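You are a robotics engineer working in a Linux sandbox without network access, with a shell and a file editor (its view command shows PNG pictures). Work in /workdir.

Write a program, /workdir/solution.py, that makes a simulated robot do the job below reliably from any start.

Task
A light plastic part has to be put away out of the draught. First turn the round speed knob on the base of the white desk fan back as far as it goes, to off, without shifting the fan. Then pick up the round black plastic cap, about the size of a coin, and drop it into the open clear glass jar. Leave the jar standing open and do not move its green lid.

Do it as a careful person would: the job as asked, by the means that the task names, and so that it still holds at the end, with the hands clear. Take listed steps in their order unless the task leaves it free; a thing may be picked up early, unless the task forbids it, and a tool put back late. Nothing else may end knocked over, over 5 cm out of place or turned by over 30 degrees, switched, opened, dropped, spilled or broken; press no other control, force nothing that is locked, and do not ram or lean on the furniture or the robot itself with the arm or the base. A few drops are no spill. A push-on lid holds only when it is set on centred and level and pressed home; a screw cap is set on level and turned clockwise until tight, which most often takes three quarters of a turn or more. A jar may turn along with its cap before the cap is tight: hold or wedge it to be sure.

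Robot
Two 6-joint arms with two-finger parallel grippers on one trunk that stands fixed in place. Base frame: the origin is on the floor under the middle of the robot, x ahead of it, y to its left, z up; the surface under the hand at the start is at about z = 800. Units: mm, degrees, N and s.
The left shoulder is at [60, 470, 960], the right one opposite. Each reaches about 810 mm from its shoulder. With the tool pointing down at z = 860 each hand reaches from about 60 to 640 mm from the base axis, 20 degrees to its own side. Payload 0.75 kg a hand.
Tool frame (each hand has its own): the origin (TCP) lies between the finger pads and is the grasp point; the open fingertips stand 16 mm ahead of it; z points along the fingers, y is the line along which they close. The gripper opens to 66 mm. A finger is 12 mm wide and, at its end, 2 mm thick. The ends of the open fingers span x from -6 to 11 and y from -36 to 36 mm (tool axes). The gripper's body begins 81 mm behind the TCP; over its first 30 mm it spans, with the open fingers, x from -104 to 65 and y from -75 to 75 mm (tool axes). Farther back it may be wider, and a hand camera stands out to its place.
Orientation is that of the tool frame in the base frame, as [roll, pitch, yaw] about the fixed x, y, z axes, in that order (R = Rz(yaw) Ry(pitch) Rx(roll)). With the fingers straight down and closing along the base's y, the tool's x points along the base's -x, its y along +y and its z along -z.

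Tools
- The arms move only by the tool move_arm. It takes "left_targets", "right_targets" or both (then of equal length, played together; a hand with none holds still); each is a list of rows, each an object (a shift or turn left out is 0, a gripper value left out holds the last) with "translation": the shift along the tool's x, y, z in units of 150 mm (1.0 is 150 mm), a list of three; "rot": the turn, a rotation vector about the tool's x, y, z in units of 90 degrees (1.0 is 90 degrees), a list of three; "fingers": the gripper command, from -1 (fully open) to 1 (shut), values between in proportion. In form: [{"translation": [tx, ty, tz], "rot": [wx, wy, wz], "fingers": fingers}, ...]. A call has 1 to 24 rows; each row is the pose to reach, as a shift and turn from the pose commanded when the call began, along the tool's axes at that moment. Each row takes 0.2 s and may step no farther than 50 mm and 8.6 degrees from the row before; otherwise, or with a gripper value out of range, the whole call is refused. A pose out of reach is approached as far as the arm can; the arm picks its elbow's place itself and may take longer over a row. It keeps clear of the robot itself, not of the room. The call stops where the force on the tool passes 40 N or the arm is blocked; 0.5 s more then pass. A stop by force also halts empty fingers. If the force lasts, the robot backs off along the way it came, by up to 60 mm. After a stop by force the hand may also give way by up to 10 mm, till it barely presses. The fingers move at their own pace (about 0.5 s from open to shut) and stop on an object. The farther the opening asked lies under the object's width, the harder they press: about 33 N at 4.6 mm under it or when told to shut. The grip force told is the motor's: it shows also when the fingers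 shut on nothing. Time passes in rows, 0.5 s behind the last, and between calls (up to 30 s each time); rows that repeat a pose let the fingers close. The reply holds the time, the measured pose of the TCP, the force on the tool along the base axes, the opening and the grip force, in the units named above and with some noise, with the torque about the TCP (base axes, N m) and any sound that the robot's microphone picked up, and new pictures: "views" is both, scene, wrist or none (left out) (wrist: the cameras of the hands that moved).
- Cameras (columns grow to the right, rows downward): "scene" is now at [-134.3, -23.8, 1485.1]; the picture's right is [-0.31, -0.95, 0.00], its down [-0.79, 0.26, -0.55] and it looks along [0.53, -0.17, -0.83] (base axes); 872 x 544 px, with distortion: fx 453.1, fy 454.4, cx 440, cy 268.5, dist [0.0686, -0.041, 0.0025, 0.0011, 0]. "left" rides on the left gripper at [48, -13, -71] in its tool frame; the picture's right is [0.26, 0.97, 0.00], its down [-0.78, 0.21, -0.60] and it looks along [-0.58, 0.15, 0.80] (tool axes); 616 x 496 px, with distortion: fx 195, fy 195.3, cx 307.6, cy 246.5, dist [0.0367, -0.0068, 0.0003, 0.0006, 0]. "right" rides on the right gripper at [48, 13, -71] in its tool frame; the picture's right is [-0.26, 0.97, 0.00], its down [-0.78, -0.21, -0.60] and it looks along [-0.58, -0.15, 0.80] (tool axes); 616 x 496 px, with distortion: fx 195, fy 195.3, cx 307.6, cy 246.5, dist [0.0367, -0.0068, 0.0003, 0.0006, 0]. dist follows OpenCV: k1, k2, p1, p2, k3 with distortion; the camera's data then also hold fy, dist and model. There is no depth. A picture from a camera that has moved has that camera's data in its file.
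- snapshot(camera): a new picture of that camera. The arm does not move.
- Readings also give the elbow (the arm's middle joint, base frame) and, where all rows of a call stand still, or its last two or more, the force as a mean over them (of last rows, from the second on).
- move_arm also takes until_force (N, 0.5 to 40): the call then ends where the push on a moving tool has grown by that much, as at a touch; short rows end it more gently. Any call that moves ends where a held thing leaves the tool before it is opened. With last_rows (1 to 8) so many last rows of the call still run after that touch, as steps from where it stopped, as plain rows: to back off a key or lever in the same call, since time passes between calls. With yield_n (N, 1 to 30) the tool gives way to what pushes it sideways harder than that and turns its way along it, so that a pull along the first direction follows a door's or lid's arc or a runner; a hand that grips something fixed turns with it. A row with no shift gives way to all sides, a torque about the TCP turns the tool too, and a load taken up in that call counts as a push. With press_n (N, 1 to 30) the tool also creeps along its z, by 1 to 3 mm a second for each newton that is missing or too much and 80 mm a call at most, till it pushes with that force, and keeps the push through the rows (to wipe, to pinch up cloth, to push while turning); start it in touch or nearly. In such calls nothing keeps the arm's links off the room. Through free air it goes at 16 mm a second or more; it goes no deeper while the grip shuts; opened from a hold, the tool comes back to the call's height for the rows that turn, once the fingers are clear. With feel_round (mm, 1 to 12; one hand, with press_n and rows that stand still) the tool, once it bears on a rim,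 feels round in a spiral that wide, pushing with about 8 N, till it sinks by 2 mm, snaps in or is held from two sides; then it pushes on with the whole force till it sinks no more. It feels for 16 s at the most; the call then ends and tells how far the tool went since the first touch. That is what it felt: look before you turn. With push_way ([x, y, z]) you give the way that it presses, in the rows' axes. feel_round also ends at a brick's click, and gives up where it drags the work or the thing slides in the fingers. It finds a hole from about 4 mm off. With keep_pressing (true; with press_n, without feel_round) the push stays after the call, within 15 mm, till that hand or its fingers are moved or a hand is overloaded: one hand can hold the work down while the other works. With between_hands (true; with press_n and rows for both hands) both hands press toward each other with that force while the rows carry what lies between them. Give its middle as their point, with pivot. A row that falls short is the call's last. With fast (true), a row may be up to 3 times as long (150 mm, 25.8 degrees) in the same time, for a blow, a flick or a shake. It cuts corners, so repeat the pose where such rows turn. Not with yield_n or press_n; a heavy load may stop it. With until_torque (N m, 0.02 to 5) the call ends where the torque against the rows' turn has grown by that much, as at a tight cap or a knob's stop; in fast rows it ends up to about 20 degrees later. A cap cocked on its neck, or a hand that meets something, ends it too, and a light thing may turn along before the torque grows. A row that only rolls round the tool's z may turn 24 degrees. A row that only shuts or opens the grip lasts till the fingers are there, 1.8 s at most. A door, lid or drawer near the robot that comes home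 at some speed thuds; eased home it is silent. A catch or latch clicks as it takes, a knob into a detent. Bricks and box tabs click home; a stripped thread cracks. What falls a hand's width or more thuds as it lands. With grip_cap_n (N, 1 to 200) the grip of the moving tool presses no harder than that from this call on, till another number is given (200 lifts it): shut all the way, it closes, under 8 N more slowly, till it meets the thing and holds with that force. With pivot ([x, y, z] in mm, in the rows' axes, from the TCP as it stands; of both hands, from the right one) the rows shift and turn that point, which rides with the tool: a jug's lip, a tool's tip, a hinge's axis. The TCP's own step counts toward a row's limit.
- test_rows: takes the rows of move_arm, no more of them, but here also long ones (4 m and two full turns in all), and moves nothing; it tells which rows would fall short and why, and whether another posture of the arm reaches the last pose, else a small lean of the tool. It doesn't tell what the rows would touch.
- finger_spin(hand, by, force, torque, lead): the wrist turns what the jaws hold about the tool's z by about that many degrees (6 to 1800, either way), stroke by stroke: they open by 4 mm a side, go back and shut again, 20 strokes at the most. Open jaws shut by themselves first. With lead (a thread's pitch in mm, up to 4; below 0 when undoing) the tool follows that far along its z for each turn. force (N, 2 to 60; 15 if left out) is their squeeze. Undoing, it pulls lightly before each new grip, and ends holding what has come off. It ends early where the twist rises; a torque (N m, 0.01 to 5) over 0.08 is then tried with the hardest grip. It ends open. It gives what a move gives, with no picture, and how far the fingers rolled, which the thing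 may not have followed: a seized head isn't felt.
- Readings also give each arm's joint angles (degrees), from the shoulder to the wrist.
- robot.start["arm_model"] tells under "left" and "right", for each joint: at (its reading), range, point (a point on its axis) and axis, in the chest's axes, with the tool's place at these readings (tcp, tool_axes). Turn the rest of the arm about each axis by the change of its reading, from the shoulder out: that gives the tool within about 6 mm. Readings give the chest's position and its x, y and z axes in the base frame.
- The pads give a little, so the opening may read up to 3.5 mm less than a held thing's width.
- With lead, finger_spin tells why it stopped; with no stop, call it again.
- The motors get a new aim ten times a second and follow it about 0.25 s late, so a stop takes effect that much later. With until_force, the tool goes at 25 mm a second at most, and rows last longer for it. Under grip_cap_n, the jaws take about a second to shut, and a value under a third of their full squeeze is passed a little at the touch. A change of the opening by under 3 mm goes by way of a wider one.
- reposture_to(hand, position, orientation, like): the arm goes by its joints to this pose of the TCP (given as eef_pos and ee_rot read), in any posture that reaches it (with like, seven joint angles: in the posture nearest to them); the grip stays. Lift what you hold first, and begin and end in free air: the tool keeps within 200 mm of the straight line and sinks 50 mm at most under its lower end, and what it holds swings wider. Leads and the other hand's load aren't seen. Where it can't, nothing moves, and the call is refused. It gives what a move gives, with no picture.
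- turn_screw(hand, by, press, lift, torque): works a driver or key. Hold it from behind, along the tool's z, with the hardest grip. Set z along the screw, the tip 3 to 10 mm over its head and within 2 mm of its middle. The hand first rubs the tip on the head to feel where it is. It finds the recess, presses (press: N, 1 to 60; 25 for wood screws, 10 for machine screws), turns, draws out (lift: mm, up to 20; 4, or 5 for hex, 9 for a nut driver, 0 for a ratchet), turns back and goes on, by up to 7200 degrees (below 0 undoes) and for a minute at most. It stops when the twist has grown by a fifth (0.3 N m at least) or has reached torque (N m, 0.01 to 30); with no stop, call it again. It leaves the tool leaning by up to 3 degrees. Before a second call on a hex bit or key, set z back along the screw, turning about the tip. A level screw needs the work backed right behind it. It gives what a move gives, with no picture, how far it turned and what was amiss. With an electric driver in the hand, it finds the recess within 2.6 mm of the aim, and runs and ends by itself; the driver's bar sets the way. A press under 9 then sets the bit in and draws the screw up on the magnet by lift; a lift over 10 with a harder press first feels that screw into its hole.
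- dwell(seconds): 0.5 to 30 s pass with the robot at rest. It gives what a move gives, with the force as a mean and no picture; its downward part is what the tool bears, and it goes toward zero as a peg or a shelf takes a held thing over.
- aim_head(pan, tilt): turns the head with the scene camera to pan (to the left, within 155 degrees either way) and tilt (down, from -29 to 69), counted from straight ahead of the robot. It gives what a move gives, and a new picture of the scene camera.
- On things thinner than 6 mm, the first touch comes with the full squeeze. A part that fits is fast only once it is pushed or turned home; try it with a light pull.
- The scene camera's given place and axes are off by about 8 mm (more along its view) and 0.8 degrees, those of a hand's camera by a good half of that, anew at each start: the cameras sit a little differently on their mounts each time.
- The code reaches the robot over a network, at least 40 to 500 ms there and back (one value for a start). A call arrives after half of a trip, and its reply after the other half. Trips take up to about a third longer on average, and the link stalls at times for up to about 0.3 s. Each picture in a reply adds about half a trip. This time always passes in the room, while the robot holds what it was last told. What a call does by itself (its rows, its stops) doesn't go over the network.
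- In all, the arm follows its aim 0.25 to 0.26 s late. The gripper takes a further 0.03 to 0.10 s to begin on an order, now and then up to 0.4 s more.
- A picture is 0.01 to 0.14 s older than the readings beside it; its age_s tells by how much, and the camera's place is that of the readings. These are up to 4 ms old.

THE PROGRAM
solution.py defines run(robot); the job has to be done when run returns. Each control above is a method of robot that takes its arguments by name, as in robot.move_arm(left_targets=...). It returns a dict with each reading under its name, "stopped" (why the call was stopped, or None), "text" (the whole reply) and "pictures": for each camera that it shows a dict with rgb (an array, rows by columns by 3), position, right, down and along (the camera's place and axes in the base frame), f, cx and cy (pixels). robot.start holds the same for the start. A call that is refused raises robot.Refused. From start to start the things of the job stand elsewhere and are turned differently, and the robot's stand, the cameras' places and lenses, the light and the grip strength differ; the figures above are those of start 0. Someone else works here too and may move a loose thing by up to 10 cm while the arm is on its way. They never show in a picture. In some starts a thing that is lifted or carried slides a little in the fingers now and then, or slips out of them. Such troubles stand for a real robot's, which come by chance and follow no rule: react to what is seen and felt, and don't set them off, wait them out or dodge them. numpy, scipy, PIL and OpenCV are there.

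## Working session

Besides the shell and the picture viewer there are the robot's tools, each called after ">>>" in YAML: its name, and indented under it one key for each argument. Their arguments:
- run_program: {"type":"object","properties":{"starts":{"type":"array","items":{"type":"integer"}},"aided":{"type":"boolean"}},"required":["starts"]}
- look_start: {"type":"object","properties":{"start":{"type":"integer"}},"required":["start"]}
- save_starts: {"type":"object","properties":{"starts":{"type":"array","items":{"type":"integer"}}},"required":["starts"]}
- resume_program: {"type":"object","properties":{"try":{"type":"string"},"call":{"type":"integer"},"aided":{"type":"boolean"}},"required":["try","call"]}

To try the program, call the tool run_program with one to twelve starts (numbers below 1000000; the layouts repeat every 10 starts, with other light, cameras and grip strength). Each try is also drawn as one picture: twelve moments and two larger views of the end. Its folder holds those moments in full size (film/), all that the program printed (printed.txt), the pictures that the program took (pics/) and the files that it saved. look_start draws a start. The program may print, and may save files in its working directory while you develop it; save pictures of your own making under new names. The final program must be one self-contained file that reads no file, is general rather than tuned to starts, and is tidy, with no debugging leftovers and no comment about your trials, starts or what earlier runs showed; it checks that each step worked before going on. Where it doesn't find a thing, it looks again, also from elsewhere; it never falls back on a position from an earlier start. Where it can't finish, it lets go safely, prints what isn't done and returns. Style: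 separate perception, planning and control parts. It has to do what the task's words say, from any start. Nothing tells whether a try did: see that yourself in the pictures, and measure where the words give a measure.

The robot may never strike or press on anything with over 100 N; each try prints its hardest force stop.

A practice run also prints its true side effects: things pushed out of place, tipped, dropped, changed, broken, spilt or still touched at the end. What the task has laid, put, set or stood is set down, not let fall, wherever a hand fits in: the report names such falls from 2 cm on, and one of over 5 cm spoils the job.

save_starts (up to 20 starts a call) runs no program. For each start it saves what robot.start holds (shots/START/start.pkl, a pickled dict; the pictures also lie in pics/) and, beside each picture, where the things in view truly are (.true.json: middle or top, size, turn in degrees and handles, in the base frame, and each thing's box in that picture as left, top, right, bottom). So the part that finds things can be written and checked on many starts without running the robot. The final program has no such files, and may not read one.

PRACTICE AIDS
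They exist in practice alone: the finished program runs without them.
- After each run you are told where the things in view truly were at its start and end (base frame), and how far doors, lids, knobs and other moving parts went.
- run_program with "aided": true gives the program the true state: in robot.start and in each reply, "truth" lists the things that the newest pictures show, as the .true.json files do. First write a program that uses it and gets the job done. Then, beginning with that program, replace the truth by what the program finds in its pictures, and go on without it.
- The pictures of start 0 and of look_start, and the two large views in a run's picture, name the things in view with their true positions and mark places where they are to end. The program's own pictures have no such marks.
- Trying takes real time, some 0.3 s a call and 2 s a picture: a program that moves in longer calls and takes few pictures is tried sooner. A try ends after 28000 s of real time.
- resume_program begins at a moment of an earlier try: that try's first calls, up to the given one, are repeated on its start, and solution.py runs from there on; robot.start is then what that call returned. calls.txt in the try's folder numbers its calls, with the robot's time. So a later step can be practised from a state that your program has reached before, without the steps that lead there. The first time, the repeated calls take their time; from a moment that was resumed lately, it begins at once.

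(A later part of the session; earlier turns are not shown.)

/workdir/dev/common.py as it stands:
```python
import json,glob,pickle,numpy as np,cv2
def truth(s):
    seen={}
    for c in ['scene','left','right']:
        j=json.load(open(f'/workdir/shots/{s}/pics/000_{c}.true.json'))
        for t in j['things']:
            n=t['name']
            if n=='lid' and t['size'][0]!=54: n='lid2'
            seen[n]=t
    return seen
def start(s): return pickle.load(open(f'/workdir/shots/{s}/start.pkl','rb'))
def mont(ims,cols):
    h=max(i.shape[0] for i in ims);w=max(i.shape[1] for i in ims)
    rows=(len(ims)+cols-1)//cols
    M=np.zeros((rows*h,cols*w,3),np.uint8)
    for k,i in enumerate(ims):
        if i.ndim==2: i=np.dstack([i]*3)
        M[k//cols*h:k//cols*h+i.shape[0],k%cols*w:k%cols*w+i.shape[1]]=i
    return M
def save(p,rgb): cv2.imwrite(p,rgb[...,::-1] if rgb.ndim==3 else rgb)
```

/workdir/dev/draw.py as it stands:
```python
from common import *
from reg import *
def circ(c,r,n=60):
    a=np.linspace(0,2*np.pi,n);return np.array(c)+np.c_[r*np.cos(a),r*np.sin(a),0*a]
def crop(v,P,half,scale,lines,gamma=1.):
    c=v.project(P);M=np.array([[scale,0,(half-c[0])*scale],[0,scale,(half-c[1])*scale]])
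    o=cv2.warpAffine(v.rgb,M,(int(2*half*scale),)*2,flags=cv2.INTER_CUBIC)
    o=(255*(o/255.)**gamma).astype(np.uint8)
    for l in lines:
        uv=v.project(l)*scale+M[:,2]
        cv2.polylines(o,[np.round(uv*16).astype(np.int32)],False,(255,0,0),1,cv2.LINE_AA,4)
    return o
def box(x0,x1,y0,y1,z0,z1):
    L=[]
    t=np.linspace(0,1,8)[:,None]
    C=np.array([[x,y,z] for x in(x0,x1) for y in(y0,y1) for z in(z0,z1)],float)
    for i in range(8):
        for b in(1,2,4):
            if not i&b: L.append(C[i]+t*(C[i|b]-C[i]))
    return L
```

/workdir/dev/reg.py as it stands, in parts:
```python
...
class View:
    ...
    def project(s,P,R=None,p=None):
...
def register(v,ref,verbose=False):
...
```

>>> run_program:
  starts: [0]
  aided: true

```text
start 0: the program ran to its end; ended at 120 s after 70 calls; force stops 0; side effects: none; picture: runs/004_start0/film.png
truly, at the start (base frame, mm): desk fan speed dial middle [480.0, -260.0, 847.0], turned to 80.0 degrees (shut 0.0, open 120.0); hinge cap middle [407.0, -102.0, 805.0], turned 173.0 degrees; nut jar middle [293.0, -2.0, 844.0], turned 135.0 degrees; desk fan vanes middle [480.0, -288.0, 1065.0], turned to 18936.6 degrees (shut 0.0, open 180.0); desk fan middle [480.0, -330.0, 999.0], turned 180.0 degrees; spray bottle trigger middle [350.0, 339.0, 1025.0], turned to -0.0 degrees (shut 0.0, open 20.0); lid middle [380.0, 130.0, 807.0], turned -90.0 degrees; spray bottle middle [350.0, 303.0, 935.0], turned -90.0 degrees; cleaning brush middle [515.0, 220.0, 817.0], turned -78.0 degrees; kitchen scale middle [558.0, 30.0, 809.0], turned 0.0 degrees; kitchen scale tare button middle [613.0, -56.0, 819.0], slid to -0.0 (shut 0.0, open 2.0); lid middle [610.0, 250.0, 847.0], turned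 -120.0 degrees; cross-head terminal screw middle [523.0, 344.0, 828.0], turned to 0.0 degrees (shut 0.0, open 340.0)
truly, at the end (base frame, mm): desk fan speed dial middle [474.0, -260.0, 847.0], turned to 0.0 degrees (shut 0.0, open 120.0); hinge cap middle [407.0, -102.0, 805.0], turned 173.0 degrees; nut jar middle [293.0, -2.0, 844.0], turned 135.0 degrees; desk fan middle [477.0, -330.0, 999.0], turned -178.0 degrees; desk fan vanes middle [475.0, -288.0, 1065.0], turned to 217352.8 degrees (shut 0.0, open 180.0); spray bottle trigger middle [350.0, 339.0, 1025.0], turned to -0.0 degrees (shut 0.0, open 20.0); kitchen scale tare button middle [613.0, -56.0, 819.0], slid to -0.0 (shut 0.0, open 2.0); kitchen scale middle [558.0, 30.0, 809.0], turned 0.0 degrees; test probe middle [677.0, -47.0, 806.0], turned -95.0 degrees; spray bottle middle [350.0, 303.0, 935.0], turned -90.0 degrees; lid middle [380.0, 130.0, 807.0], turned -90.0 degrees; test probe middle [716.0, -7.0, 806.0], turned -86.0 degrees; middle right small parts cabinet drawer middle [818.0, -155.0, 893.0], slid to 0.0 (shut 0.0, open 117.0); top right small parts cabinet drawer middle [818.0, -155.0, 960.0], slid to 0.0 (shut 0.0, open 117.0); bottom right small parts cabinet drawer middle [818.0, -155.0, 826.0], slid to 0.0 (shut 0.0, open 117.0); cleaning rag middle [373.0, 548.0, 801.0], its own corners [[266.0, 645.0, 801.0], [274.0, 447.0, 801.0], [473.0, 455.0, 801.0], [465.0, 652.0, 801.0]], 100% lying open
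truly, parts that move: desk fan speed dial turns from 0 (shut) to 120 (open) degrees: 80 at the start, -0 to 84.1 on the way, 0 at the end; desk fan vanes turns from 0 (shut) to 180 (open) degrees: 18936.6 at the start, 18936.6 to 217353 on the way, 217353 at the end; spray bottle trigger turns from 0 (shut) to 20 (open) degrees: -0 at the start, -0 to -0 on the way, -0 at the end; kitchen scale tare button slides from 0 (shut) to 2 (open) mm: -0 at the start, -0 to -0 on the way, -0 at the end; cross-head terminal screw turns from 0 (shut) to 340 (open) degrees: 0 at the start, 0 to 0 on the way, 0 at the end; slotted terminal screw turns from 0 (shut) to 340 (open) degrees: 0 at the start, 0 to 0 on the way, 0 at the end; top right small parts cabinet drawer slides from 0 (shut) to 117 (open) mm: 0 at the start, 0 to 0 on the way, 0 at the end; middle right small parts cabinet drawer slides from 0 (shut) to 117 (open) mm: 0 at the start, 0 to 0 on the way, 0 at the end
1.2  -1.26] grip pt [ 2.7 -1.1  0.2] [([474.0, -260.0, 847.0], 2.2), ([477.0, -330.0, 999.0], -178.0), ([475.0, -288.0, 1065.0], 217352.8)]
[] ['stopped', 'text', 'truth', 'pictures', 'cmd', 'tag']
64 turn122 right t 108.8 cmd [ 466.9 -249.6  849.4] err [ 3.2 -1.5 -3.5] rerr [-0.4 -0.1 -0.9] F [13.1, 12.7, 1.1] T [-0.11, -0.02, -0.41] w 31.1 8.9 q [48.0, 41.1, 0.0, 87.1, -53.8, 78.6, -48.9] None None
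   fix (48, 0.46) [ 35.7 -12.8   5.6] [-1.66  1.34 -0.74] grip pt [ 3.2 -3.5  0.9] [([474.0, -260.0, 847.0], -0.0), ([477.0, -330.0, 999.0], -178.0), ([475.0, -288.0, 1065.0], 217352.8)]
['heard: click'] ['stopped', 'text', 'heard', 'truth', 'pictures', 'cmd', 'tag']
65 turn132 right t 111.1 cmd [ 465.9 -248.4  848. ] err [ 2.9 -2.6 -2.6] rerr [-0.3 -0.  -0.7] F [8.9, 9.3, 0.2] T [-0.23, 0.0, -0.41] w 31.3 9.3 q [48.8, 37.2, 0.0, 95.4, -59.8, 70.7, -48.7] None None
   fix (49, 0.18) [ 37.9 -10.9   2.8] [-2.25  0.6  -1.29] grip pt [ 5.  -1.  -2.3] [([474.0, -260.0, 847.0], -0.0), ([477.0, -330.0, 999.0], -178.0), ([475.0, -288.0, 1065.0], 217352.8)]
[] ['stopped', 'text', 'truth', 'pictures', 'cmd', 'tag']
66 open right t 113.2 cmd [ 465.9 -248.4  848. ] err [ 2.1 -1.9 -2.6] rerr [-0.4  0.  -0.5] F [5.4, 6.9, 0.1] T [-0.18, -0.07, -0.27] w 49.0 0.0 q [48.9, 37.1, 0.0, 95.6, -59.9, 70.6, -48.7] None None
67 look right t 114.3 cmd [ 465.9 -248.4  848. ] err [ 2.1 -1.6 -2.6] rerr [-0.3 -0.  -0.4] F [5.5, 7.4, 0.2] T [-0.23, -0.03, -0.28] w 49.0 0.0 q [48.9, 37.1, 0.0, 95.6, -59.9, 70.5, -48.6] None None
   fix (49, 0.21) [ 38.  -10.9   2.7] [-2.26  0.52 -1.21] grip pt [ 4.4  0.1 -2.4] [([474.0, -260.0, 847.0], 0.0), ([477.0, -330.0, 999.0], -178.0), ([475.0, -288.0, 1065.0], 217352.8)]
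68  right t 116.6 cmd [ 457.8 -217.1  873.9] err [-1.1  0.6  0.6] rerr [-0.   0.3  0.8] F [-14.0, -14.6, 1.9] T [0.09, -0.14, 0.19] w 49.0 0.1 q [49.3, 47.5, 0.0, 66.9, -43.3, 97.7, -50.4] None None
69  right t 118.2 cmd [ 444.3 -189.9  939.1] err [ -0.2  -1.5 -15.5] rerr [-1.7  1.3 -0.3] F [9.1, 11.5, -4.4] T [-0.26, -0.05, -0.15] w 49.0 0.1 q [49.4, 38.6, 0.0, 66.6, -33.7, 95.4, -58.7] None None
70 look right t 119.2 cmd [ 444.3 -189.9  939.1] err [ -0.3  -0.8 -14.8] rerr [-1.4  1.3 -0.4] F [10.7, 12.4, -2.8] T [-0.31, 0.0, -0.16] w 49.0 0.0 q [49.4, 38.4, 0.0, 66.6, -33.5, 95.3, -58.7] None None
   fix (165, 0.57) [31.3 -7.6  5.7] [-1.41  1.03 -0.37] grip pt [-29.1  62.8  77.8] [([474.0, -260.0, 847.0], 0.0), ([477.0, -330.0, 999.0], -178.0), ([475.0, -288.0, 1065.0], 217352.8)]
```

```bash
cd /workdir; sed -n '5,200p' runs/004_start0/printed.txt | grep -v "^\[\] " | sed -e 's/ q \[.*//' -e 's/right t [0-9.]* //' -e 's/\.0,/,/g' -e 's/, (\[4[0-9]*, -28[0-9].*//' -e "s/\['stopped.*//" -e 's/ rerr [^F]*/ /' -e 's/ T \[[^w]*/ /'| cut -c1-170 | head -90; cd dev; python3 -c "
from common import *
L=pickle.load(open('../runs/004_start0/log.pkl','rb'))
I=[i for i,r in enumerate(L) if 'right' in r['pictures']];print(I)
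save('/tmp/m.png',mont([L[I[i]]['pictures']['right']['rgb'] for i in (2,3,6,7,11,-2)],3))
"
```

```text
[ 506. -266.  846.] (array([ 512., -334.,  806.]), np.float32(0.8727607), np.float32(0.3654474))
6  cmd [ 220. -120. 1080.] err [-2.1 -3.1  0.1] F [-5.6, -13.4, -10.0] w 66.0 0.1
7  cmd [ 330.  -60. 1020.] err [-2.8 -0.5  1.3] F [-10.5, -14.8, -6.0] w 66.0 0.0
8 look cmd [ 330.  -60. 1020.] err [-2.5 -0.3  1.3] F [-5.4, -6.6, -1.8] w 66.0 0.0
   fix (203, 0.43) [27.  -2.4  7.9] [-1.45  0.7   1.26] grip pt [-151.6  203.1  175.2] [([480, -260, 847.0], 80.0)
9  cmd [ 455.3 -198.4  933.8] err [-0.9  3.3  5.1] F [1.9, 2, 4.2] w 66.0 0.0
10 look cmd [ 455.3 -198.4  933.8] err [-0.5  2.8  4.9] F [-0.1, 1.3, 3.1] w 66.0 0.0
   fix (171, 0.63) [31.2 -8.2  7. ] [-1.27  0.93 -0.25] grip pt [-18.4  57.4  93.4] [([480, -260, 847.0], 80.0), ([480, -330, 999.0], 180.0)
11  cmd [ 464.7 -219.8  869.6] err [-0.5 -0.6  1. ] F [-14.4, -17.5, 2.2] w 49.9 0.0
12 look cmd [ 464.7 -219.8  869.6] err [-0.1 -0.4  1.3] F [-9.6, -11.2, 3.4] w 49.9 0.1
   fix (85, 0.55) [33.5 -9.7  5.1] [-1.28  1.23 -0.83] grip pt [-6.4 29.8 25.4] [([480, -260, 847.0], 80.0), ([480, -330, 999.0], 180.0)
13  cmd [ 468.5 -233.7  860. ] err [-0.8  1.3  2.1] F [-13, -12.8, 2.2] w 49.9 0.0
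14 trim cmd [ 469.4 -235.1  857.8] err [-1.5  1.7  2.1] F [-12.7, -13.2, 3.8] w 49.9 0.1
15 look cmd [ 469.4 -235.1  857.8] err [-1.3  1.8  2.1] F [-12.2, -11.6, 3.5] w 49.9 0.0
   fix (69, 0.54) [ 33.7 -10.    4.9] [-1.19  1.29 -0.83] grip pt [-3.1 16.3 14.1] [([480, -260, 847.0], 80.0), ([480, -330, 999.0], 180.0)
16  cmd [ 472.1 -249.5  848.7] err [-0.9  2.   2. ] F [-17, -16.2, 2.8] w 49.9 0.0
17 trim cmd [ 472.9 -251.5  846.7] err [-0.   2.5  3.3] F [-3.1, -2.7, 5.0] w 49.9 0.0
18 trim cmd [ 472.1 -252.   845.4] err [1.1 3.1 3.9] F [4.8, 5.7, 4.7] w 49.9 0.0
19 trim cmd [ 471.  -252.5  844.8] err [0.6 2.1 1.6] F [7.7, 6.8, 3.1] w 49.9 0.0
20 look cmd [ 471.  -252.5  844.8] err [0.3 1.8 1.1] F [5.7, 5.4, 2.6] w 49.9 0.0
   fix (50, 0.53) [ 34.1 -10.9   5.4] [-0.71  1.57 -0.86] grip pt [-0.4 -2.   0.6] [([480, -260, 847.0], 80.0), ([480, -330, 999.0], 180.0)
21  cmd [ 471.7 -248.6  848.2] err [-0.  -1.   0.3] F [-18.3, -16.7, 4.1] w 49.9 0.0
22 trim cmd [ 471.7 -247.6  847.9] err [-0.3 -1.1 -0.1] F [-17.5, -19, 3.4] w 49.9 0.1
23 look cmd [ 471.7 -247.6  847.9] err [-0.2 -0.9  0. ] F [-16.1, -17.3, 3.3] w 49.9 0.0
   fix (55, 0.53) [ 33.9 -10.3   5.2] [-0.73  1.59 -0.87] grip pt [-0.4  0.7  2.5] [([480, -260, 847.0], 80.0), ([480, -330, 999.0], 180.0)
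24 grip cmd [ 471.7 -247.6  847.9] err [ 3.9 -1.3  1.2] F [-12.7, -17.1, 1.3] w 31.1 9.4
25 look cmd [ 471.7 -247.6  847.9] err [ 3.9 -1.3  1.2] F [-10.7, -16.5, 2.0] w 31.1 9.8
   fix (50, 0.47) [ 34.1 -10.8   5.5] [-0.73  1.57 -0.86] grip pt [ 4.  -0.3  4. ] [([476, -260, 847.0], 84.1), ([478, -330, 999.0], -179.0)
26 turn102 cmd [ 470.5 -248.8  848.1] err [3.7 0.4 0.6] F [17.5, 16.2, 4.0] w 31.1 10.1
   fix (45, 0.46) [ 34.4 -10.8   4.6] [-1.14  1.35 -1.03] grip pt [4.  0.3 2.8] [([476, -260, 847.0], 73.9), ([478, -330, 999.0], -179.0)
27 turn112 cmd [ 469.2 -249.1  849. ] err [ 3.3  0.8 -0.2] F [13.9, 14.2, 2.7] w 31.1 10.1
   fix (41, 0.4) [ 35.5 -10.8   4. ] [-1.61  1.13 -1.18] grip pt [4.5 0.7 2.4] [([476, -260, 847.0], 63.9), ([478, -330, 999.0], -179.0)
28 turn122 cmd [ 467.  -249.6  849.6] err [ 3.8  1.2 -0.8] F [14.9, 14.3, 0.8] w 31.1 9.4
   fix (51, 0.49) [ 35.8 -12.8   6. ] [-1.7   1.39 -0.59] grip pt [ 4.1 -0.8  4.2] [([476, -260, 847.0], 53.7), ([478, -330, 999.0], -179.0)
['heard: click'] 
29 turn132 cmd [ 465.9 -248.3  847.6] err [ 3.3 -0.2  0.7] F [10.4, 10.1, 2.0] w 31.1 9.9
   fix (49, 0.18) [ 38.2 -11.    2.5] [-2.25  0.49 -1.24] grip pt [5.8 1.5 0.4] [([476, -260, 847.0], 44.6), ([478, -330, 999.0], -179.0)
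30 open cmd [ 465.9 -248.3  847.6] err [ 1.9 -0.3 -0.3] F [5.9, 4.9, 0.8] w 49.0 0.1
31 look cmd [ 465.9 -248.3  847.6] err [ 1.7 -0.4 -0.5] F [5, 5.6, 1.1] w 49.0 0.0
   fix (50, 0.3) [ 37.5 -11.    3.3] [-2.26  0.66 -1.18] grip pt [ 3.5  1.3 -0.1] [([476, -260, 847.0], 44.5), ([478, -330, 999.0], -179.0)
32  cmd [ 468.3 -248.4  850.3] err [-0.9  1.7  1.4] F [-16.7, -15.5, 4.0] w 49.0 0.0
33 trim cmd [ 469.1 -250.2  848.8] err [-0.8  1.9  2.3] F [-9.9, -8.5, 3.8] w 49.0 0.1
34 trim cmd [ 469.1 -250.3  848. ] err [-0.6  2.   2.9] F [-8, -5.6, 3.7] w 49.0 0.1
35 look cmd [ 469.1 -250.3  848. ] err [-0.5  2.   2.7] F [-7.1, -6.4, 3.7] w 49.0 0.0
   fix (59, 0.57) [ 33.9 -10.6   5.5] [-0.78  1.57 -0.84] grip pt [-3.4  0.7  5.4] [([476, -260, 847.0], 44.5), ([478, -330, 999.0], -179.0)
36  cmd [ 471.9 -248.9  848.1] err [-1.3 -0.   0.7] F [-17.2, -17.6, 3.3] w 49.0 0.1
37 trim cmd [ 473.2 -248.8  847.4] err [-1.   0.9  0.7] F [-17.3, -17.7, 3.8] w 49.0 0.1
38 trim cmd [ 472.9 -249.8  847.4] err [-0.6  1.9  0.4] F [-6.9, -5.8, 4.1] w 49.0 0.0
39 trim cmd [ 472.5 -250.8  847.7] err [-0.4  2.6 -0.4] F [7.8, 7.3, 1.6] w 49.0 0.1
40 trim cmd [ 472.3 -251.5  848.5] err [-0.7  2.6 -2.1] F [9.1, 9.6, 0.8] w 49.0 0.1
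41 look cmd [ 472.3 -251.5  848.5] err [-0.8  2.5 -2.2] F [6.8, 7.7, 0.2] w 49.0 0.1
   fix (51, 0.52) [ 34.3 -10.8   5.3] [-0.67  1.6  -0.85] grip pt [-0.  -0.3  0.9] [([476, -260, 847.0], 44.5), ([478, -330, 999.0], -179.0)
42 grip cmd [ 472.3 -251.5  848.5] err [ 2.5 -1.8 -3.1] F [1.2, -3.8, 0.3] w 30.8 9.0
43 look cmd [ 472.3 -251.5  848.5] err [ 2.5 -1.8 -3.1] F [1.2, -3.5, -0.2] w 30.8 9.4
   fix (48, 0.52) [ 34.2 -10.9   5.4] [-0.65  1.6  -0.87] grip pt [ 3.2 -4.8  0.2] [([476, -260, 847.0], 58.0), ([478, -330, 999.0], -178.0)
44 turn102 cmd [ 470.5 -248.7  848.2] err [ 4.  -4.2 -2.8] F [17, 13.4, 1.5] w 30.8 9.1
   fix (41, 0.4) [ 34.8 -10.9   4.5] [-1.14  1.4  -1.08] grip pt [ 4.6 -4.4 -0.6] [([476, -260, 847.0], 48.7), ([478, -330, 999.0], -178.0)
45 turn112 cmd [ 468.8 -249.   849.1] err [ 4.7 -3.4 -3.7] F [17.2, 13.2, 0.2] w 30.8 9.5
   fix (38, 0.39) [ 36.  -10.9   4.1] [-1.67  1.22 -1.21] grip pt [ 5.9 -3.5 -1. ] [([476, -260, 847.0], 38.5), ([478, -330, 999.0], -178.0)
46 turn122 cmd [ 466.6 -249.5  849.5] err [ 5.5 -2.5 -4.1] F [18.7, 13.8, -0.6] w 30.8 9.8
   fix (43, 0.21) [ 37.6 -11.5   2.7] [-2.02  0.86 -1.19] grip pt [ 7.2 -3.1 -2.3] [([476, -260, 847.0], 27.9), ([478, -330, 999.0], -178.0)
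47 turn132 cmd [ 464.  -249.6  850.9] err [ 5.8 -2.4 -5.3] F [20.1, 14.6, -2.4] w 30.8 9.6
   fix (49, 0.2) [ 38.3 -11.3   2.6] [-2.25  0.55 -1.28] grip pt [ 6.5 -2.2 -2.3] [([475, -260, 847.0], 18.2), ([477, -330, 999.0], -178.0)
48 open cmd [ 464.  -249.6  850.9] err [ 1.5 -1.2 -5.5] F [9.2, 10.4, -4.2] w 49.9 0.1
49 look cmd [ 464.  -249.6  850.9] err [ 1.3 -1.2 -5.5] F [8.6, 9, -2.9] w 49.9 0.1
   fix (49, 0.18) [ 38.  -10.9   2.5] [-2.26  0.56 -1.21] grip pt [ 1.6 -0.7 -2.6] [([474, -260, 847.0], 18.1), ([477, -330, 999.0], -178.0)
50  cmd [ 467.8 -248.5  851.1] err [-1.2  0.7  0.7] F [-16.5, -16.2, 3.3] w 49.9 0.0
51 trim cmd [ 469.  -249.2  850.4] err [-1.5  1.5  0.6] F [-17.2, -15.7, 3.5] w 49.9 0.1
52 trim cmd [ 469.3 -250.   850.5] err [-1.3  1.8  0.5] F [-17, -15.8, 3.6] w 49.9 0.1
53 look cmd [ 469.3 -250.   850.5] err [-1.3  1.9  0.6] F [-15.9, -14.1, 2.7] w 49.9 0.0
   fix (59, 0.57) [ 34.2 -10.6   5.3] [-0.71  1.58 -0.84] grip pt [-3.6  0.8  5.7] [([474, -260, 847.0], 18.1), ([477, -330, 999.0], -178.0)
54  cmd [ 471.6 -248.8  848.2] err [-1.1 -0.2 -0. ] F [-17.1, -17.1, 3.0] w 49.9 0.0
55 trim cmd [ 472.7 -248.6  848.3] err [-0.6  0.6  0.6] F [-17.5, -16.4, 3.1] w 49.9 0.1
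56 trim cmd [ 472.1 -249.4  847.6] err [0.1 1.5 0.8] F [0.3, 1.5, 3.3] w 49.9 0.1
57 trim cmd [ 471.5 -250.3  847.5] err [0.2 2.3 0. ] F [6.7, 7.6, 2.7] w 49.9 0.1
58 trim cmd [ 471.4 -251.1  848.2] err [-0.1  2.6 -1.4] F [8.3, 8.3, 1.9] w 49.9 0.1
59 look cmd [ 471.4 -251.1  848.2] err [-0.5  2.2 -1.9] F [7.5, 7.8, 2.2] w 49.9 0.1
   fix (49, 0.53) [ 34.3 -10.5   5.2] [-0.77  1.59 -0.88] grip pt [-0.5  0.1  0.9] [([474, -260, 847.0], 18.1), ([477, -330, 999.0], -178.0)
60 grip cmd [ 471.4 -251.1  848.2] err [ 1.7  0.1 -1.6] F [-1.7, -3.8, 0.1] w 31.3 9.5
61 look cmd [ 471.4 -251.1  848.2] err [ 1.7  0.1 -1.6] F [-1.6, -3.9, 1.1] w 31.3 9.6
   fix (49, 0.49) [ 34.3 -10.6   5.3] [-0.68  1.62 -0.86] grip pt [ 1.7 -2.1  1.3] [([474, -260, 847.0], 21.7), ([477, -330, 999.0], -178.0)
62 turn102 cmd [ 470.3 -249.   848.3] err [ 1.9 -1.3 -2. ] F [13.5, 13.9, 2.6] w 31.3 9.3
   fix (45, 0.44) [ 34.5 -10.8   4.8] [-1.12  1.44 -1.03] grip pt [ 2.  -1.6  0.6] [([474, -260, 847.0], 12.7), ([477, -330, 999.0], -178.0)
63 turn112 cmd [ 469.  -249.1  848.8] err [ 1.7 -1.  -2.3] F [12.2, 13.2, 2.6] w 31.3 9.1
   fix (39, 0.41) [ 35.6 -10.8   4.2] [-1.63  1.2  -1.26] grip pt [ 2.7 -1.1  0.2] [([474, -260, 847.0], 2.2), ([477, -330, 999.0], -178.0)
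64 turn122 cmd [ 466.9 -249.6  849.4] err [ 3.2 -1.5 -3.5] F [13.1, 12.7, 1.1] w 31.1 8.9
   fix (48, 0.46) [ 35.7 -12.8   5.6] [-1.66  1.34 -0.74] grip pt [ 3.2 -3.5  0.9] [([474, -260, 847.0], -0.0), ([477, -330, 999.0], -178.0)
['heard: click'] 
65 turn132 cmd [ 465.9 -248.4  848. ] err [ 2.9 -2.6 -2.6] F [8.9, 9.3, 0.2] w 31.3 9.3
   fix (49, 0.18) [ 37.9 -10.9   2.8] [-2.25  0.6  -1.29] grip pt [ 5.  -1.  -2.3] [([474, -260, 847.0], -0.0), ([477, -330, 999.0], -178.0)
[0, 8, 10, 12, 15, 20, 23, 25, 26, 27, 28, 29, 31, 35, 41, 43, 44, 45, 46, 47, 49, 53, 59, 61, 62, 63, 64, 65, 67, 70]
```

View /tmp/m.png

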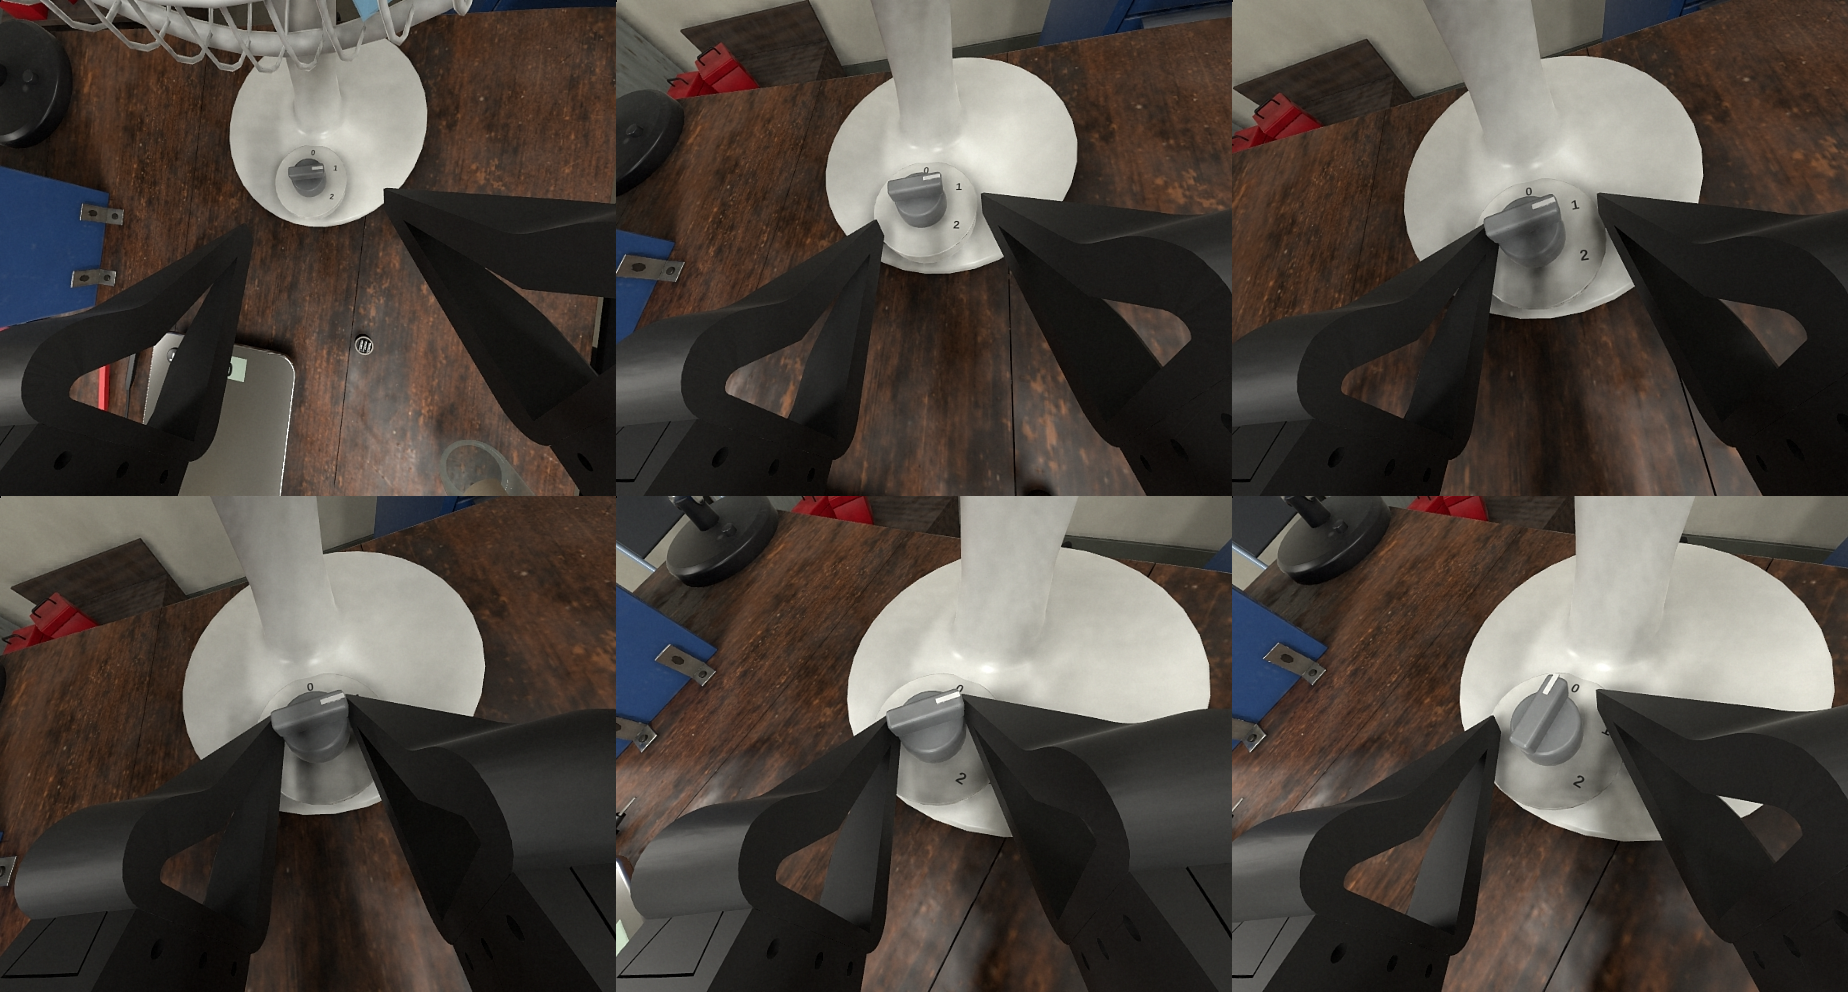

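```bash
cd /workdir/dev; cat > t5.py <<'E'
from draw import *
L=pickle.load(open('../runs/002_start0/log.pkl','rb'));L4=pickle.load(open('../runs/004_start0/log.pkl','rb'))
def toolview(r):
    v=View(r['pictures']['right']);R=Rot.from_euler('xyz',r['right_ee_rot'],degrees=True).as_matrix()
    v.p=R.T@(v.p-r['right_eef_pos']);v.R=R.T@v.R;return v
if __name__=='__main__':
  ims=[]
  for r in (L[8],L[26],L4[23],L4[67]):
    v=toolview(r);w=r['right_grip_width'];print(v.p,v.R.T.round(3).tolist(),w)
    sc=4;x0,y0=200,170
    o=cv2.warpAffine(v.rgb,np.array([[sc,0,-x0*sc],[0,sc,-y0*sc]],float),(920,560),flags=cv2.INTER_CUBIC);o=(255*(o/255.)**.55).astype(np.uint8)
    for s in(-1,1):
        for P in ([-6,s*w/2,16],[6,s*w/2,16],[0,s*w/2,0]):
            c=(v.project(P)-[x0,y0])*sc;cv2.circle(o,tuple(c.round().astype(int)),3,(255,0,0),-1)
    ims.append(o)
  save('/tmp/m.png',mont(ims,2))
E
python3 t5.py
```

```text
[ 48.22167235  13.20838157 -71.54906688] [[-0.257, 0.966, -0.001], [-0.775, -0.207, -0.598], [-0.578, -0.153, 0.802]] 66.0
[ 48.29615362  13.23125128 -70.9971516 ] [[-0.258, 0.966, -0.002], [-0.775, -0.208, -0.597], [-0.577, -0.152, 0.802]] 32.9
[ 47.68572815  12.64309592 -71.09875847] [[-0.257, 0.966, 0.0], [-0.774, -0.206, -0.598], [-0.578, -0.154, 0.801]] 49.9
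[ 47.48718749  12.56129717 -71.18546789] [[-0.258, 0.966, 0.001], [-0.775, -0.206, -0.598], [-0.577, -0.155, 0.802]] 49.0
```

View /tmp/m.png

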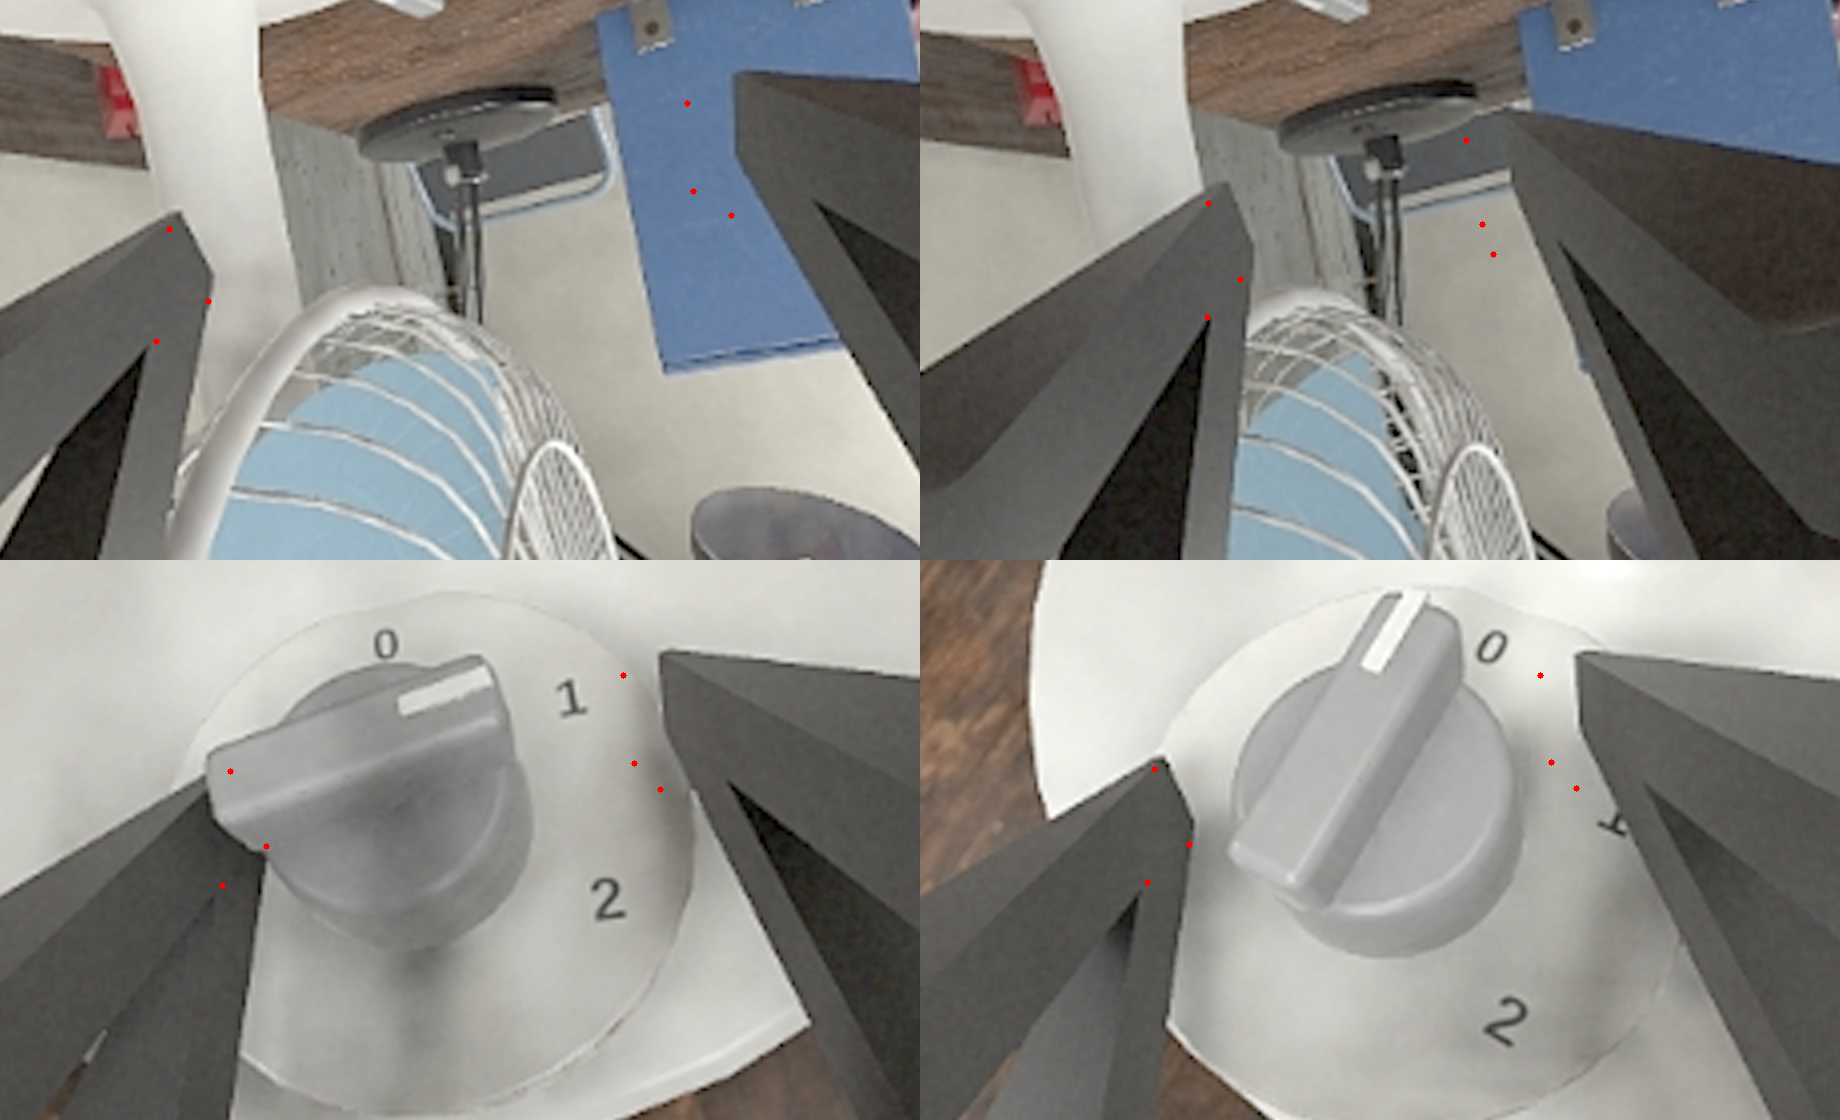

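```bash
cd /workdir/dev; cat > t6.py <<'E'
from common import *
from scipy.spatial.transform import Rotation as Rot
np.set_printoptions(suppress=True,linewidth=200)
m=start(0)['arm_model']['right'];P=np.array(m['point']);print(np.linalg.norm(P[3]-P[1]),np.linalg.norm(P[5]-P[3]),np.array(m['tool_axes'])@(m['tcp']-P[5]))
def ik(p,R):
    w=p-199.75*R[:,2]-[60,-470,960];q1=np.arctan2(w[1],w[0]);r=np.hypot(*w[:2]);D=np.hypot(r,w[2])
    a=np.arctan2(w[2],r)+np.arccos(np.clip((305.85**2+D*D-300**2)/(2*305.85*D),-1,1))
    e=305.85*np.array([np.cos(a)*np.cos(q1),np.cos(a)*np.sin(q1),np.sin(a)]);f=(w-e)/300
    y=np.array([-np.sin(q1),np.cos(q1),0]);F=np.c_[f,y,np.cross(f,y)]
    q=Rot.from_matrix(F.T@np.c_[R[:,2],R[:,1],-R[:,0]]).as_euler('XYX',degrees=True)
    return np.r_[np.degrees(q1),90-np.degrees(a)-11.23,np.degrees(np.arccos(f@e/305.85))+11.23,q]
if __name__=='__main__':
 for run,n in(('002',9),('004',34)):
  L=pickle.load(open(f'../runs/{run}_start0/log.pkl','rb'));prev=None
  for i,r in enumerate(L):
    if 'cmd' in r and r['cmd'][0]=='right':
        qc=ik(*r['cmd'][1:]);qm=ik(np.array(r['right_eef_pos']),Rot.from_euler('xyz',r['right_ee_rot'],degrees=True).as_matrix())
        if prev is not None and (i<n or i>66): print(i,r['tag'].ljust(8),'dq',(qm-prev).round(1),'lag',(qc-qm).round(2),'chk',np.abs(np.delete(r['right_joint angles'],2)-qm).max().round(2))
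        prev=qm
E
python3 t6.py
```

```text
305.87932260942387 299.96594806744315 [  0.03462   0.00797 199.70581]
4          dq [ 2.8 -0.4  1.3 -0.1 -0.2 92.5] lag [ 0.25 -0.92  0.25  0.03  0.08  0.55] chk 0.09
6          dq [ -0.9   0.8  11.7  -0.  -13.7 -90.3] lag [-0.28  0.59  0.41  0.05 -0.36 -0.59] chk 0.06
7          dq [  2.5   3.   12.2 -32.9 -27.4  21.2] lag [ 0.18  0.57  0.33 -0.31 -0.19 -0.05] chk 0.12
8          dq [  5.4   7.7   7.9 -38.1   4.5  45.2] lag [ 0.48  0.71  0.65 -0.94  0.42  0.88] chk 0.1
4          dq [-37.4 -27.3  14.5   0.3  12.  -37.6] lag [ 0.16 -0.22  0.01 -0.42  0.56  0.24] chk 0.08
6          dq [ 46.1  42.2 -30.3  -0.5 -11.6  46.2] lag [-0.12  0.83 -1.04  0.05  0.35 -0.22] chk 0.15
7          dq [  -8.6   22.9  -22.2   -0.3   -0.5 -118.7] lag [-0.36  0.38 -0.38  0.3  -0.1  -0.34] chk 0.11
8 look     dq [-0.   0.1 -0.1 -0.   0.1 -0.1] lag [-0.35  0.3  -0.24  0.3  -0.16 -0.23] chk 0.07
9          dq [ -9.   10.6   5.8 -33.    1.9  -5.2] lag [-0.09  0.48  0.57 -0.71 -0.14  0.08] chk 0.12
10 look     dq [ 0.   0.1 -0.  -0.2  0.1  0. ] lag [-0.1   0.36  0.61 -0.46 -0.24  0.07] chk 0.1
11          dq [ 0.2 11.6 -0.5 -9.7  3.   7.6] lag [ 0.21  0.17  0.18 -0.62 -0.23  0.64] chk 0.06
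12 look     dq [ 0.  -0.   0.  -0.2 -0.1  0.3] lag [ 0.17  0.18  0.17 -0.43 -0.17  0.35] chk 0.07
13          dq [-1.7  1.1 -0.4  1.   0.6  2. ] lag [-0.15  0.47 -0.28 -0.16  0.18  0.5 ] chk 0.09
14 trim     dq [-0.1  0.3 -0.   0.  -0.   0.1] lag [-0.2   0.33 -0.08 -0.24 -0.11  0.51] chk 0.07
15 look     dq [-0.   0.  -0.1 -0.   0.  -0. ] lag [-0.19  0.29  0.01 -0.23 -0.14  0.54] chk 0.05
16          dq [-2.7  3.  -4.1  2.7  3.8  2.9] lag [-0.24  0.35 -0.15 -0.09  0.09  0.44] chk 0.11
17 trim     dq [-0.3  0.   0.  -0.  -0.3  0.2] lag [-0.18  0.38  0.17 -0.14 -0.02  0.37] chk 0.1
18 trim     dq [-0.   0.   0.   0.  -0.2  0.3] lag [-0.15  0.27  0.58 -0.09 -0.1   0.35] chk 0.07
19 trim     dq [-0.   0.1  0.6  0.1 -0.2  0.3] lag [-0.09 -0.    0.53 -0.13 -0.13  0.3 ] chk 0.06
20 look     dq [-0.  -0.   0.2  0.  -0.1  0. ] lag [-0.08  0.03  0.36 -0.17 -0.03  0.27] chk 0.09
21          dq [ 0.   0.4 -1.2 -0.1  1.1 -0.4] lag [ 0.25  0.19 -0.06 -0.48  0.04  0.32] chk 0.09
22 trim     dq [ 0.1  0.2 -0.2 -0.   0.1 -0.1] lag [ 0.2   0.2  -0.22 -0.41  0.11  0.34] chk 0.11
23 look     dq [ 0.   0.  -0.1 -0.   0.1 -0. ] lag [ 0.19  0.16 -0.12 -0.41  0.06  0.37] chk 0.07
24 grip     dq [-0.2  0.3 -0.7 -0.7 -0.  -0. ] lag [ 0.35 -0.14  0.59  0.33  0.08  0.38] chk 0.1
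25 look     dq [0. 0. 0. 0. 0. 0.] lag [ 0.35 -0.14  0.59  0.33  0.08  0.38] chk 0.07
26 turn102  dq [ 2.1 -4.7 10.1 -4.6 -8.3 -1.7] lag [ 0.07 -0.61  0.96  0.78 -0.36  0.18] chk 0.04
27 turn112  dq [ 1.5 -4.9  9.7 -4.2 -8.6 -1.5] lag [ 0.06 -0.77  1.07  0.59 -0.54  0.05] chk 0.09
28 turn122  dq [ 1.1 -4.9  9.6 -5.  -9.1 -0.8] lag [ 0.11 -0.73  0.93  0.54 -0.23 -0.  ] chk 0.06
29 turn132  dq [ 0.7 -3.7  7.7 -5.5 -7.3 -0.1] lag [ 0.27 -0.53  0.99  0.03 -0.6   0.59] chk 0.07
30 open     dq [ 0.1 -0.1  0.3  0.2 -0.3  0.3] lag [ 0.21 -0.38  0.64 -0.15 -0.32  0.32] chk 0.03
31 look     dq [ 0.  -0.   0.1 -0.1 -0.1  0.1] lag [ 0.2  -0.34  0.5  -0.07 -0.21  0.27] chk 0.11
32          dq [ -5.1  16.1 -34.8  20.8  32.4   3.4] lag [-0.25  0.24 -0.14  0.04  0.05  0.42] chk 0.11
33 trim     dq [-0.3  0.2 -0.3  0.1  0.2  0. ] lag [-0.16  0.04  0.43 -0.16 -0.49  0.42] chk 0.1
67 look     dq [ 0.  -0.   0.  -0.1 -0.1  0.1] lag [ 0.29 -0.69  0.52  0.1  -0.27 -0.08] chk 0.04
68          dq [  0.4  10.4 -28.6  16.6  27.1  -1.7] lag [-0.22  0.45 -0.72  0.13  0.48  0.41] chk 0.11
69          dq [ 0.1 -8.9 -0.3  9.6 -2.2 -8.3] lag [ 0.09 -2.16  0.33  0.06 -0.41 -0.05] chk 0.07
70 look     dq [-0.  -0.1 -0.1  0.2 -0.  -0. ] lag [ 0.11 -2.07  0.44 -0.17 -0.38 -0.02] chk 0.1
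```

```bash
cd /workdir/dev; cat > t7.py <<'E'
from t6 import *
for run in ('002','004'):
  L=pickle.load(open(f'../runs/{run}_start0/log.pkl','rb'))
  for i,r in enumerate(L):
    t=[l for l in r['text'].split('\n') if not l.startswith(('left_','right_','chest','head','time','right joints','left joints'))]
    if t: print(run,i,t)
    if 'cmd' in r and r['cmd'][0]=='right' and (i<12 or i>66 or 20<i<33):
        p=np.array(r['right_eef_pos']);qc=ik(*r['cmd'][1:]);qm=ik(p,Rot.from_euler('xyz',r['right_ee_rot'],degrees=True).as_matrix())
        y=np.array([-np.sin(np.radians(qm[0])),np.cos(np.radians(qm[0])),0]);F=np.array(r['right_wrist_force']);T=np.array(r['right_ft_torque'])
        tau=[-(np.cross(p-o,F)/1000+T)@a for o,a in(([60,-470,960],[0,0,1]),([60,-470,960],y),(r['right_elbow'],y))]
        print(i,r['tag'].ljust(8),(qc-qm)[:3].round(2),np.round(tau,2))
E
python3 t7.py
```

```text
305.87932260942387 299.96594806744315 [  0.03462   0.00797 199.70581]
2 home     [ 0.24  0.83 -0.82] [ 0.17 -1.07 -4.29]
4          [ 0.25 -0.92  0.25] [0.17 0.08 4.47]
002 5 ['taken']
6          [-0.28  0.59  0.41] [-0.24  1.52  2.04]
7          [0.18 0.57 0.33] [-0.24  2.42  2.78]
8          [0.48 0.71 0.65] [-0.12  2.08  2.65]
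002 9 ['taken']
10          [0.06 0.65 0.34] [-0.2   2.07  1.96]
11          [-0.08  0.6   0.11] [ 0.54  0.91 -0.71]
21          [-0.06 -1.07 -0.09] [-1.24 -2.25 -0.13]
22          [-0.03 -0.74  0.02] [-0.47 -1.46  0.24]
23          [-0.02 -0.44  0.12] [-0.8  -0.5   0.64]
24          [-0.08 -0.15  0.29] [-0.87  0.02  1.05]
25          [-0.06  0.15  0.34] [-1.19  1.39  2.94]
26          [-0.05  0.11  0.34] [-0.57  1.14  1.96]
27          [-0.05  0.08  0.26] [-1.32  0.75  2.27]
3          [ 0.46 -0.99  0.32] [0.1  0.16 4.51]
4          [ 0.16 -0.22  0.01] [0.04 0.12 3.25]
6          [-0.12  0.83 -1.04] [ 0.1  -1.75 -5.21]
7          [-0.36  0.38 -0.38] [-0.33 -1.99 -5.18]
8 look     [-0.35  0.3  -0.24] [-0.44 -0.7  -2.38]
9          [-0.09  0.48  0.57] [-0.23  2.1   1.68]
10 look     [-0.1   0.36  0.61] [-0.53  1.55  1.01]
11          [0.21 0.17 0.18] [ 3.31 -0.77 -4.73]
21          [ 0.25  0.19 -0.06] [ 2.74 -0.65 -4.89]
22 trim     [ 0.2   0.2  -0.22] [ 3.81 -1.04 -5.19]
23 look     [ 0.19  0.16 -0.12] [ 3.42 -0.92 -4.77]
24 grip     [ 0.35 -0.14  0.59] [ 3.92 -1.38 -4.32]
25 look     [ 0.35 -0.14  0.59] [ 4.15 -0.82 -3.73]
26 turn102  [ 0.07 -0.61  0.96] [-2.55  4.22  6.6 ]
27 turn112  [ 0.06 -0.77  1.07] [-2.52  3.23  5.85]
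004 28 ['heard: click']
28 turn122  [ 0.11 -0.73  0.93] [-2.29  2.49  6.19]
29 turn132  [ 0.27 -0.53  0.99] [-1.54  2.17  4.66]
30 open     [ 0.21 -0.38  0.64] [-0.62  1.06  2.42]
31 look     [ 0.2  -0.34  0.5 ] [-1.1   1.2   2.48]
32          [-0.25  0.24 -0.14] [ 2.37 -0.48 -4.61]
004 42 ['heard: click']
004 64 ['heard: click']
67 look     [ 0.29 -0.69  0.52] [-1.53  0.99  2.81]
68          [-0.22  0.45 -0.72] [ 2.05 -0.71 -4.42]
69          [ 0.09 -2.16  0.33] [-1.73 -1.66  2.25]
70 look     [ 0.11 -2.07  0.44] [-1.61 -0.94  2.95]
```

```bash
cd /workdir/dev; cat > t8.py <<'E'
from draw import *
ref,V,Hs=pickle.load(open('bench.pkl','rb'))
ims=[]
for s,c in((0,'right'),(7,'right'),(2,'right'),(16,'left'),(1,'left'),(16,'scene')):
    v=View(start(s)['pictures'][c]);off=np.array([480,-260,847.])-truth(s)['desk fan speed dial']['centre'];v.p=v.p+off;register(v,ref)
    j=np.array(truth(s)['nut jar']['centre'])+off+[.7,1.8,0];j[2]=0
    d=np.linalg.norm(v.p-j-[0,0,850]);h=v.K[0,0]*(85 if c=='right' else 60)/d
    ims.append(crop(v,j+[0,0,850],h,250/h,[circ(j+[0,0,800],32),circ(j+[0,0,874],26)[:30],circ(j+[0,0,888],24)[20:]],.7))
save('/tmp/m.png',mont(ims,3))
E
python3 t8.py
```

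```text
(no output)
```

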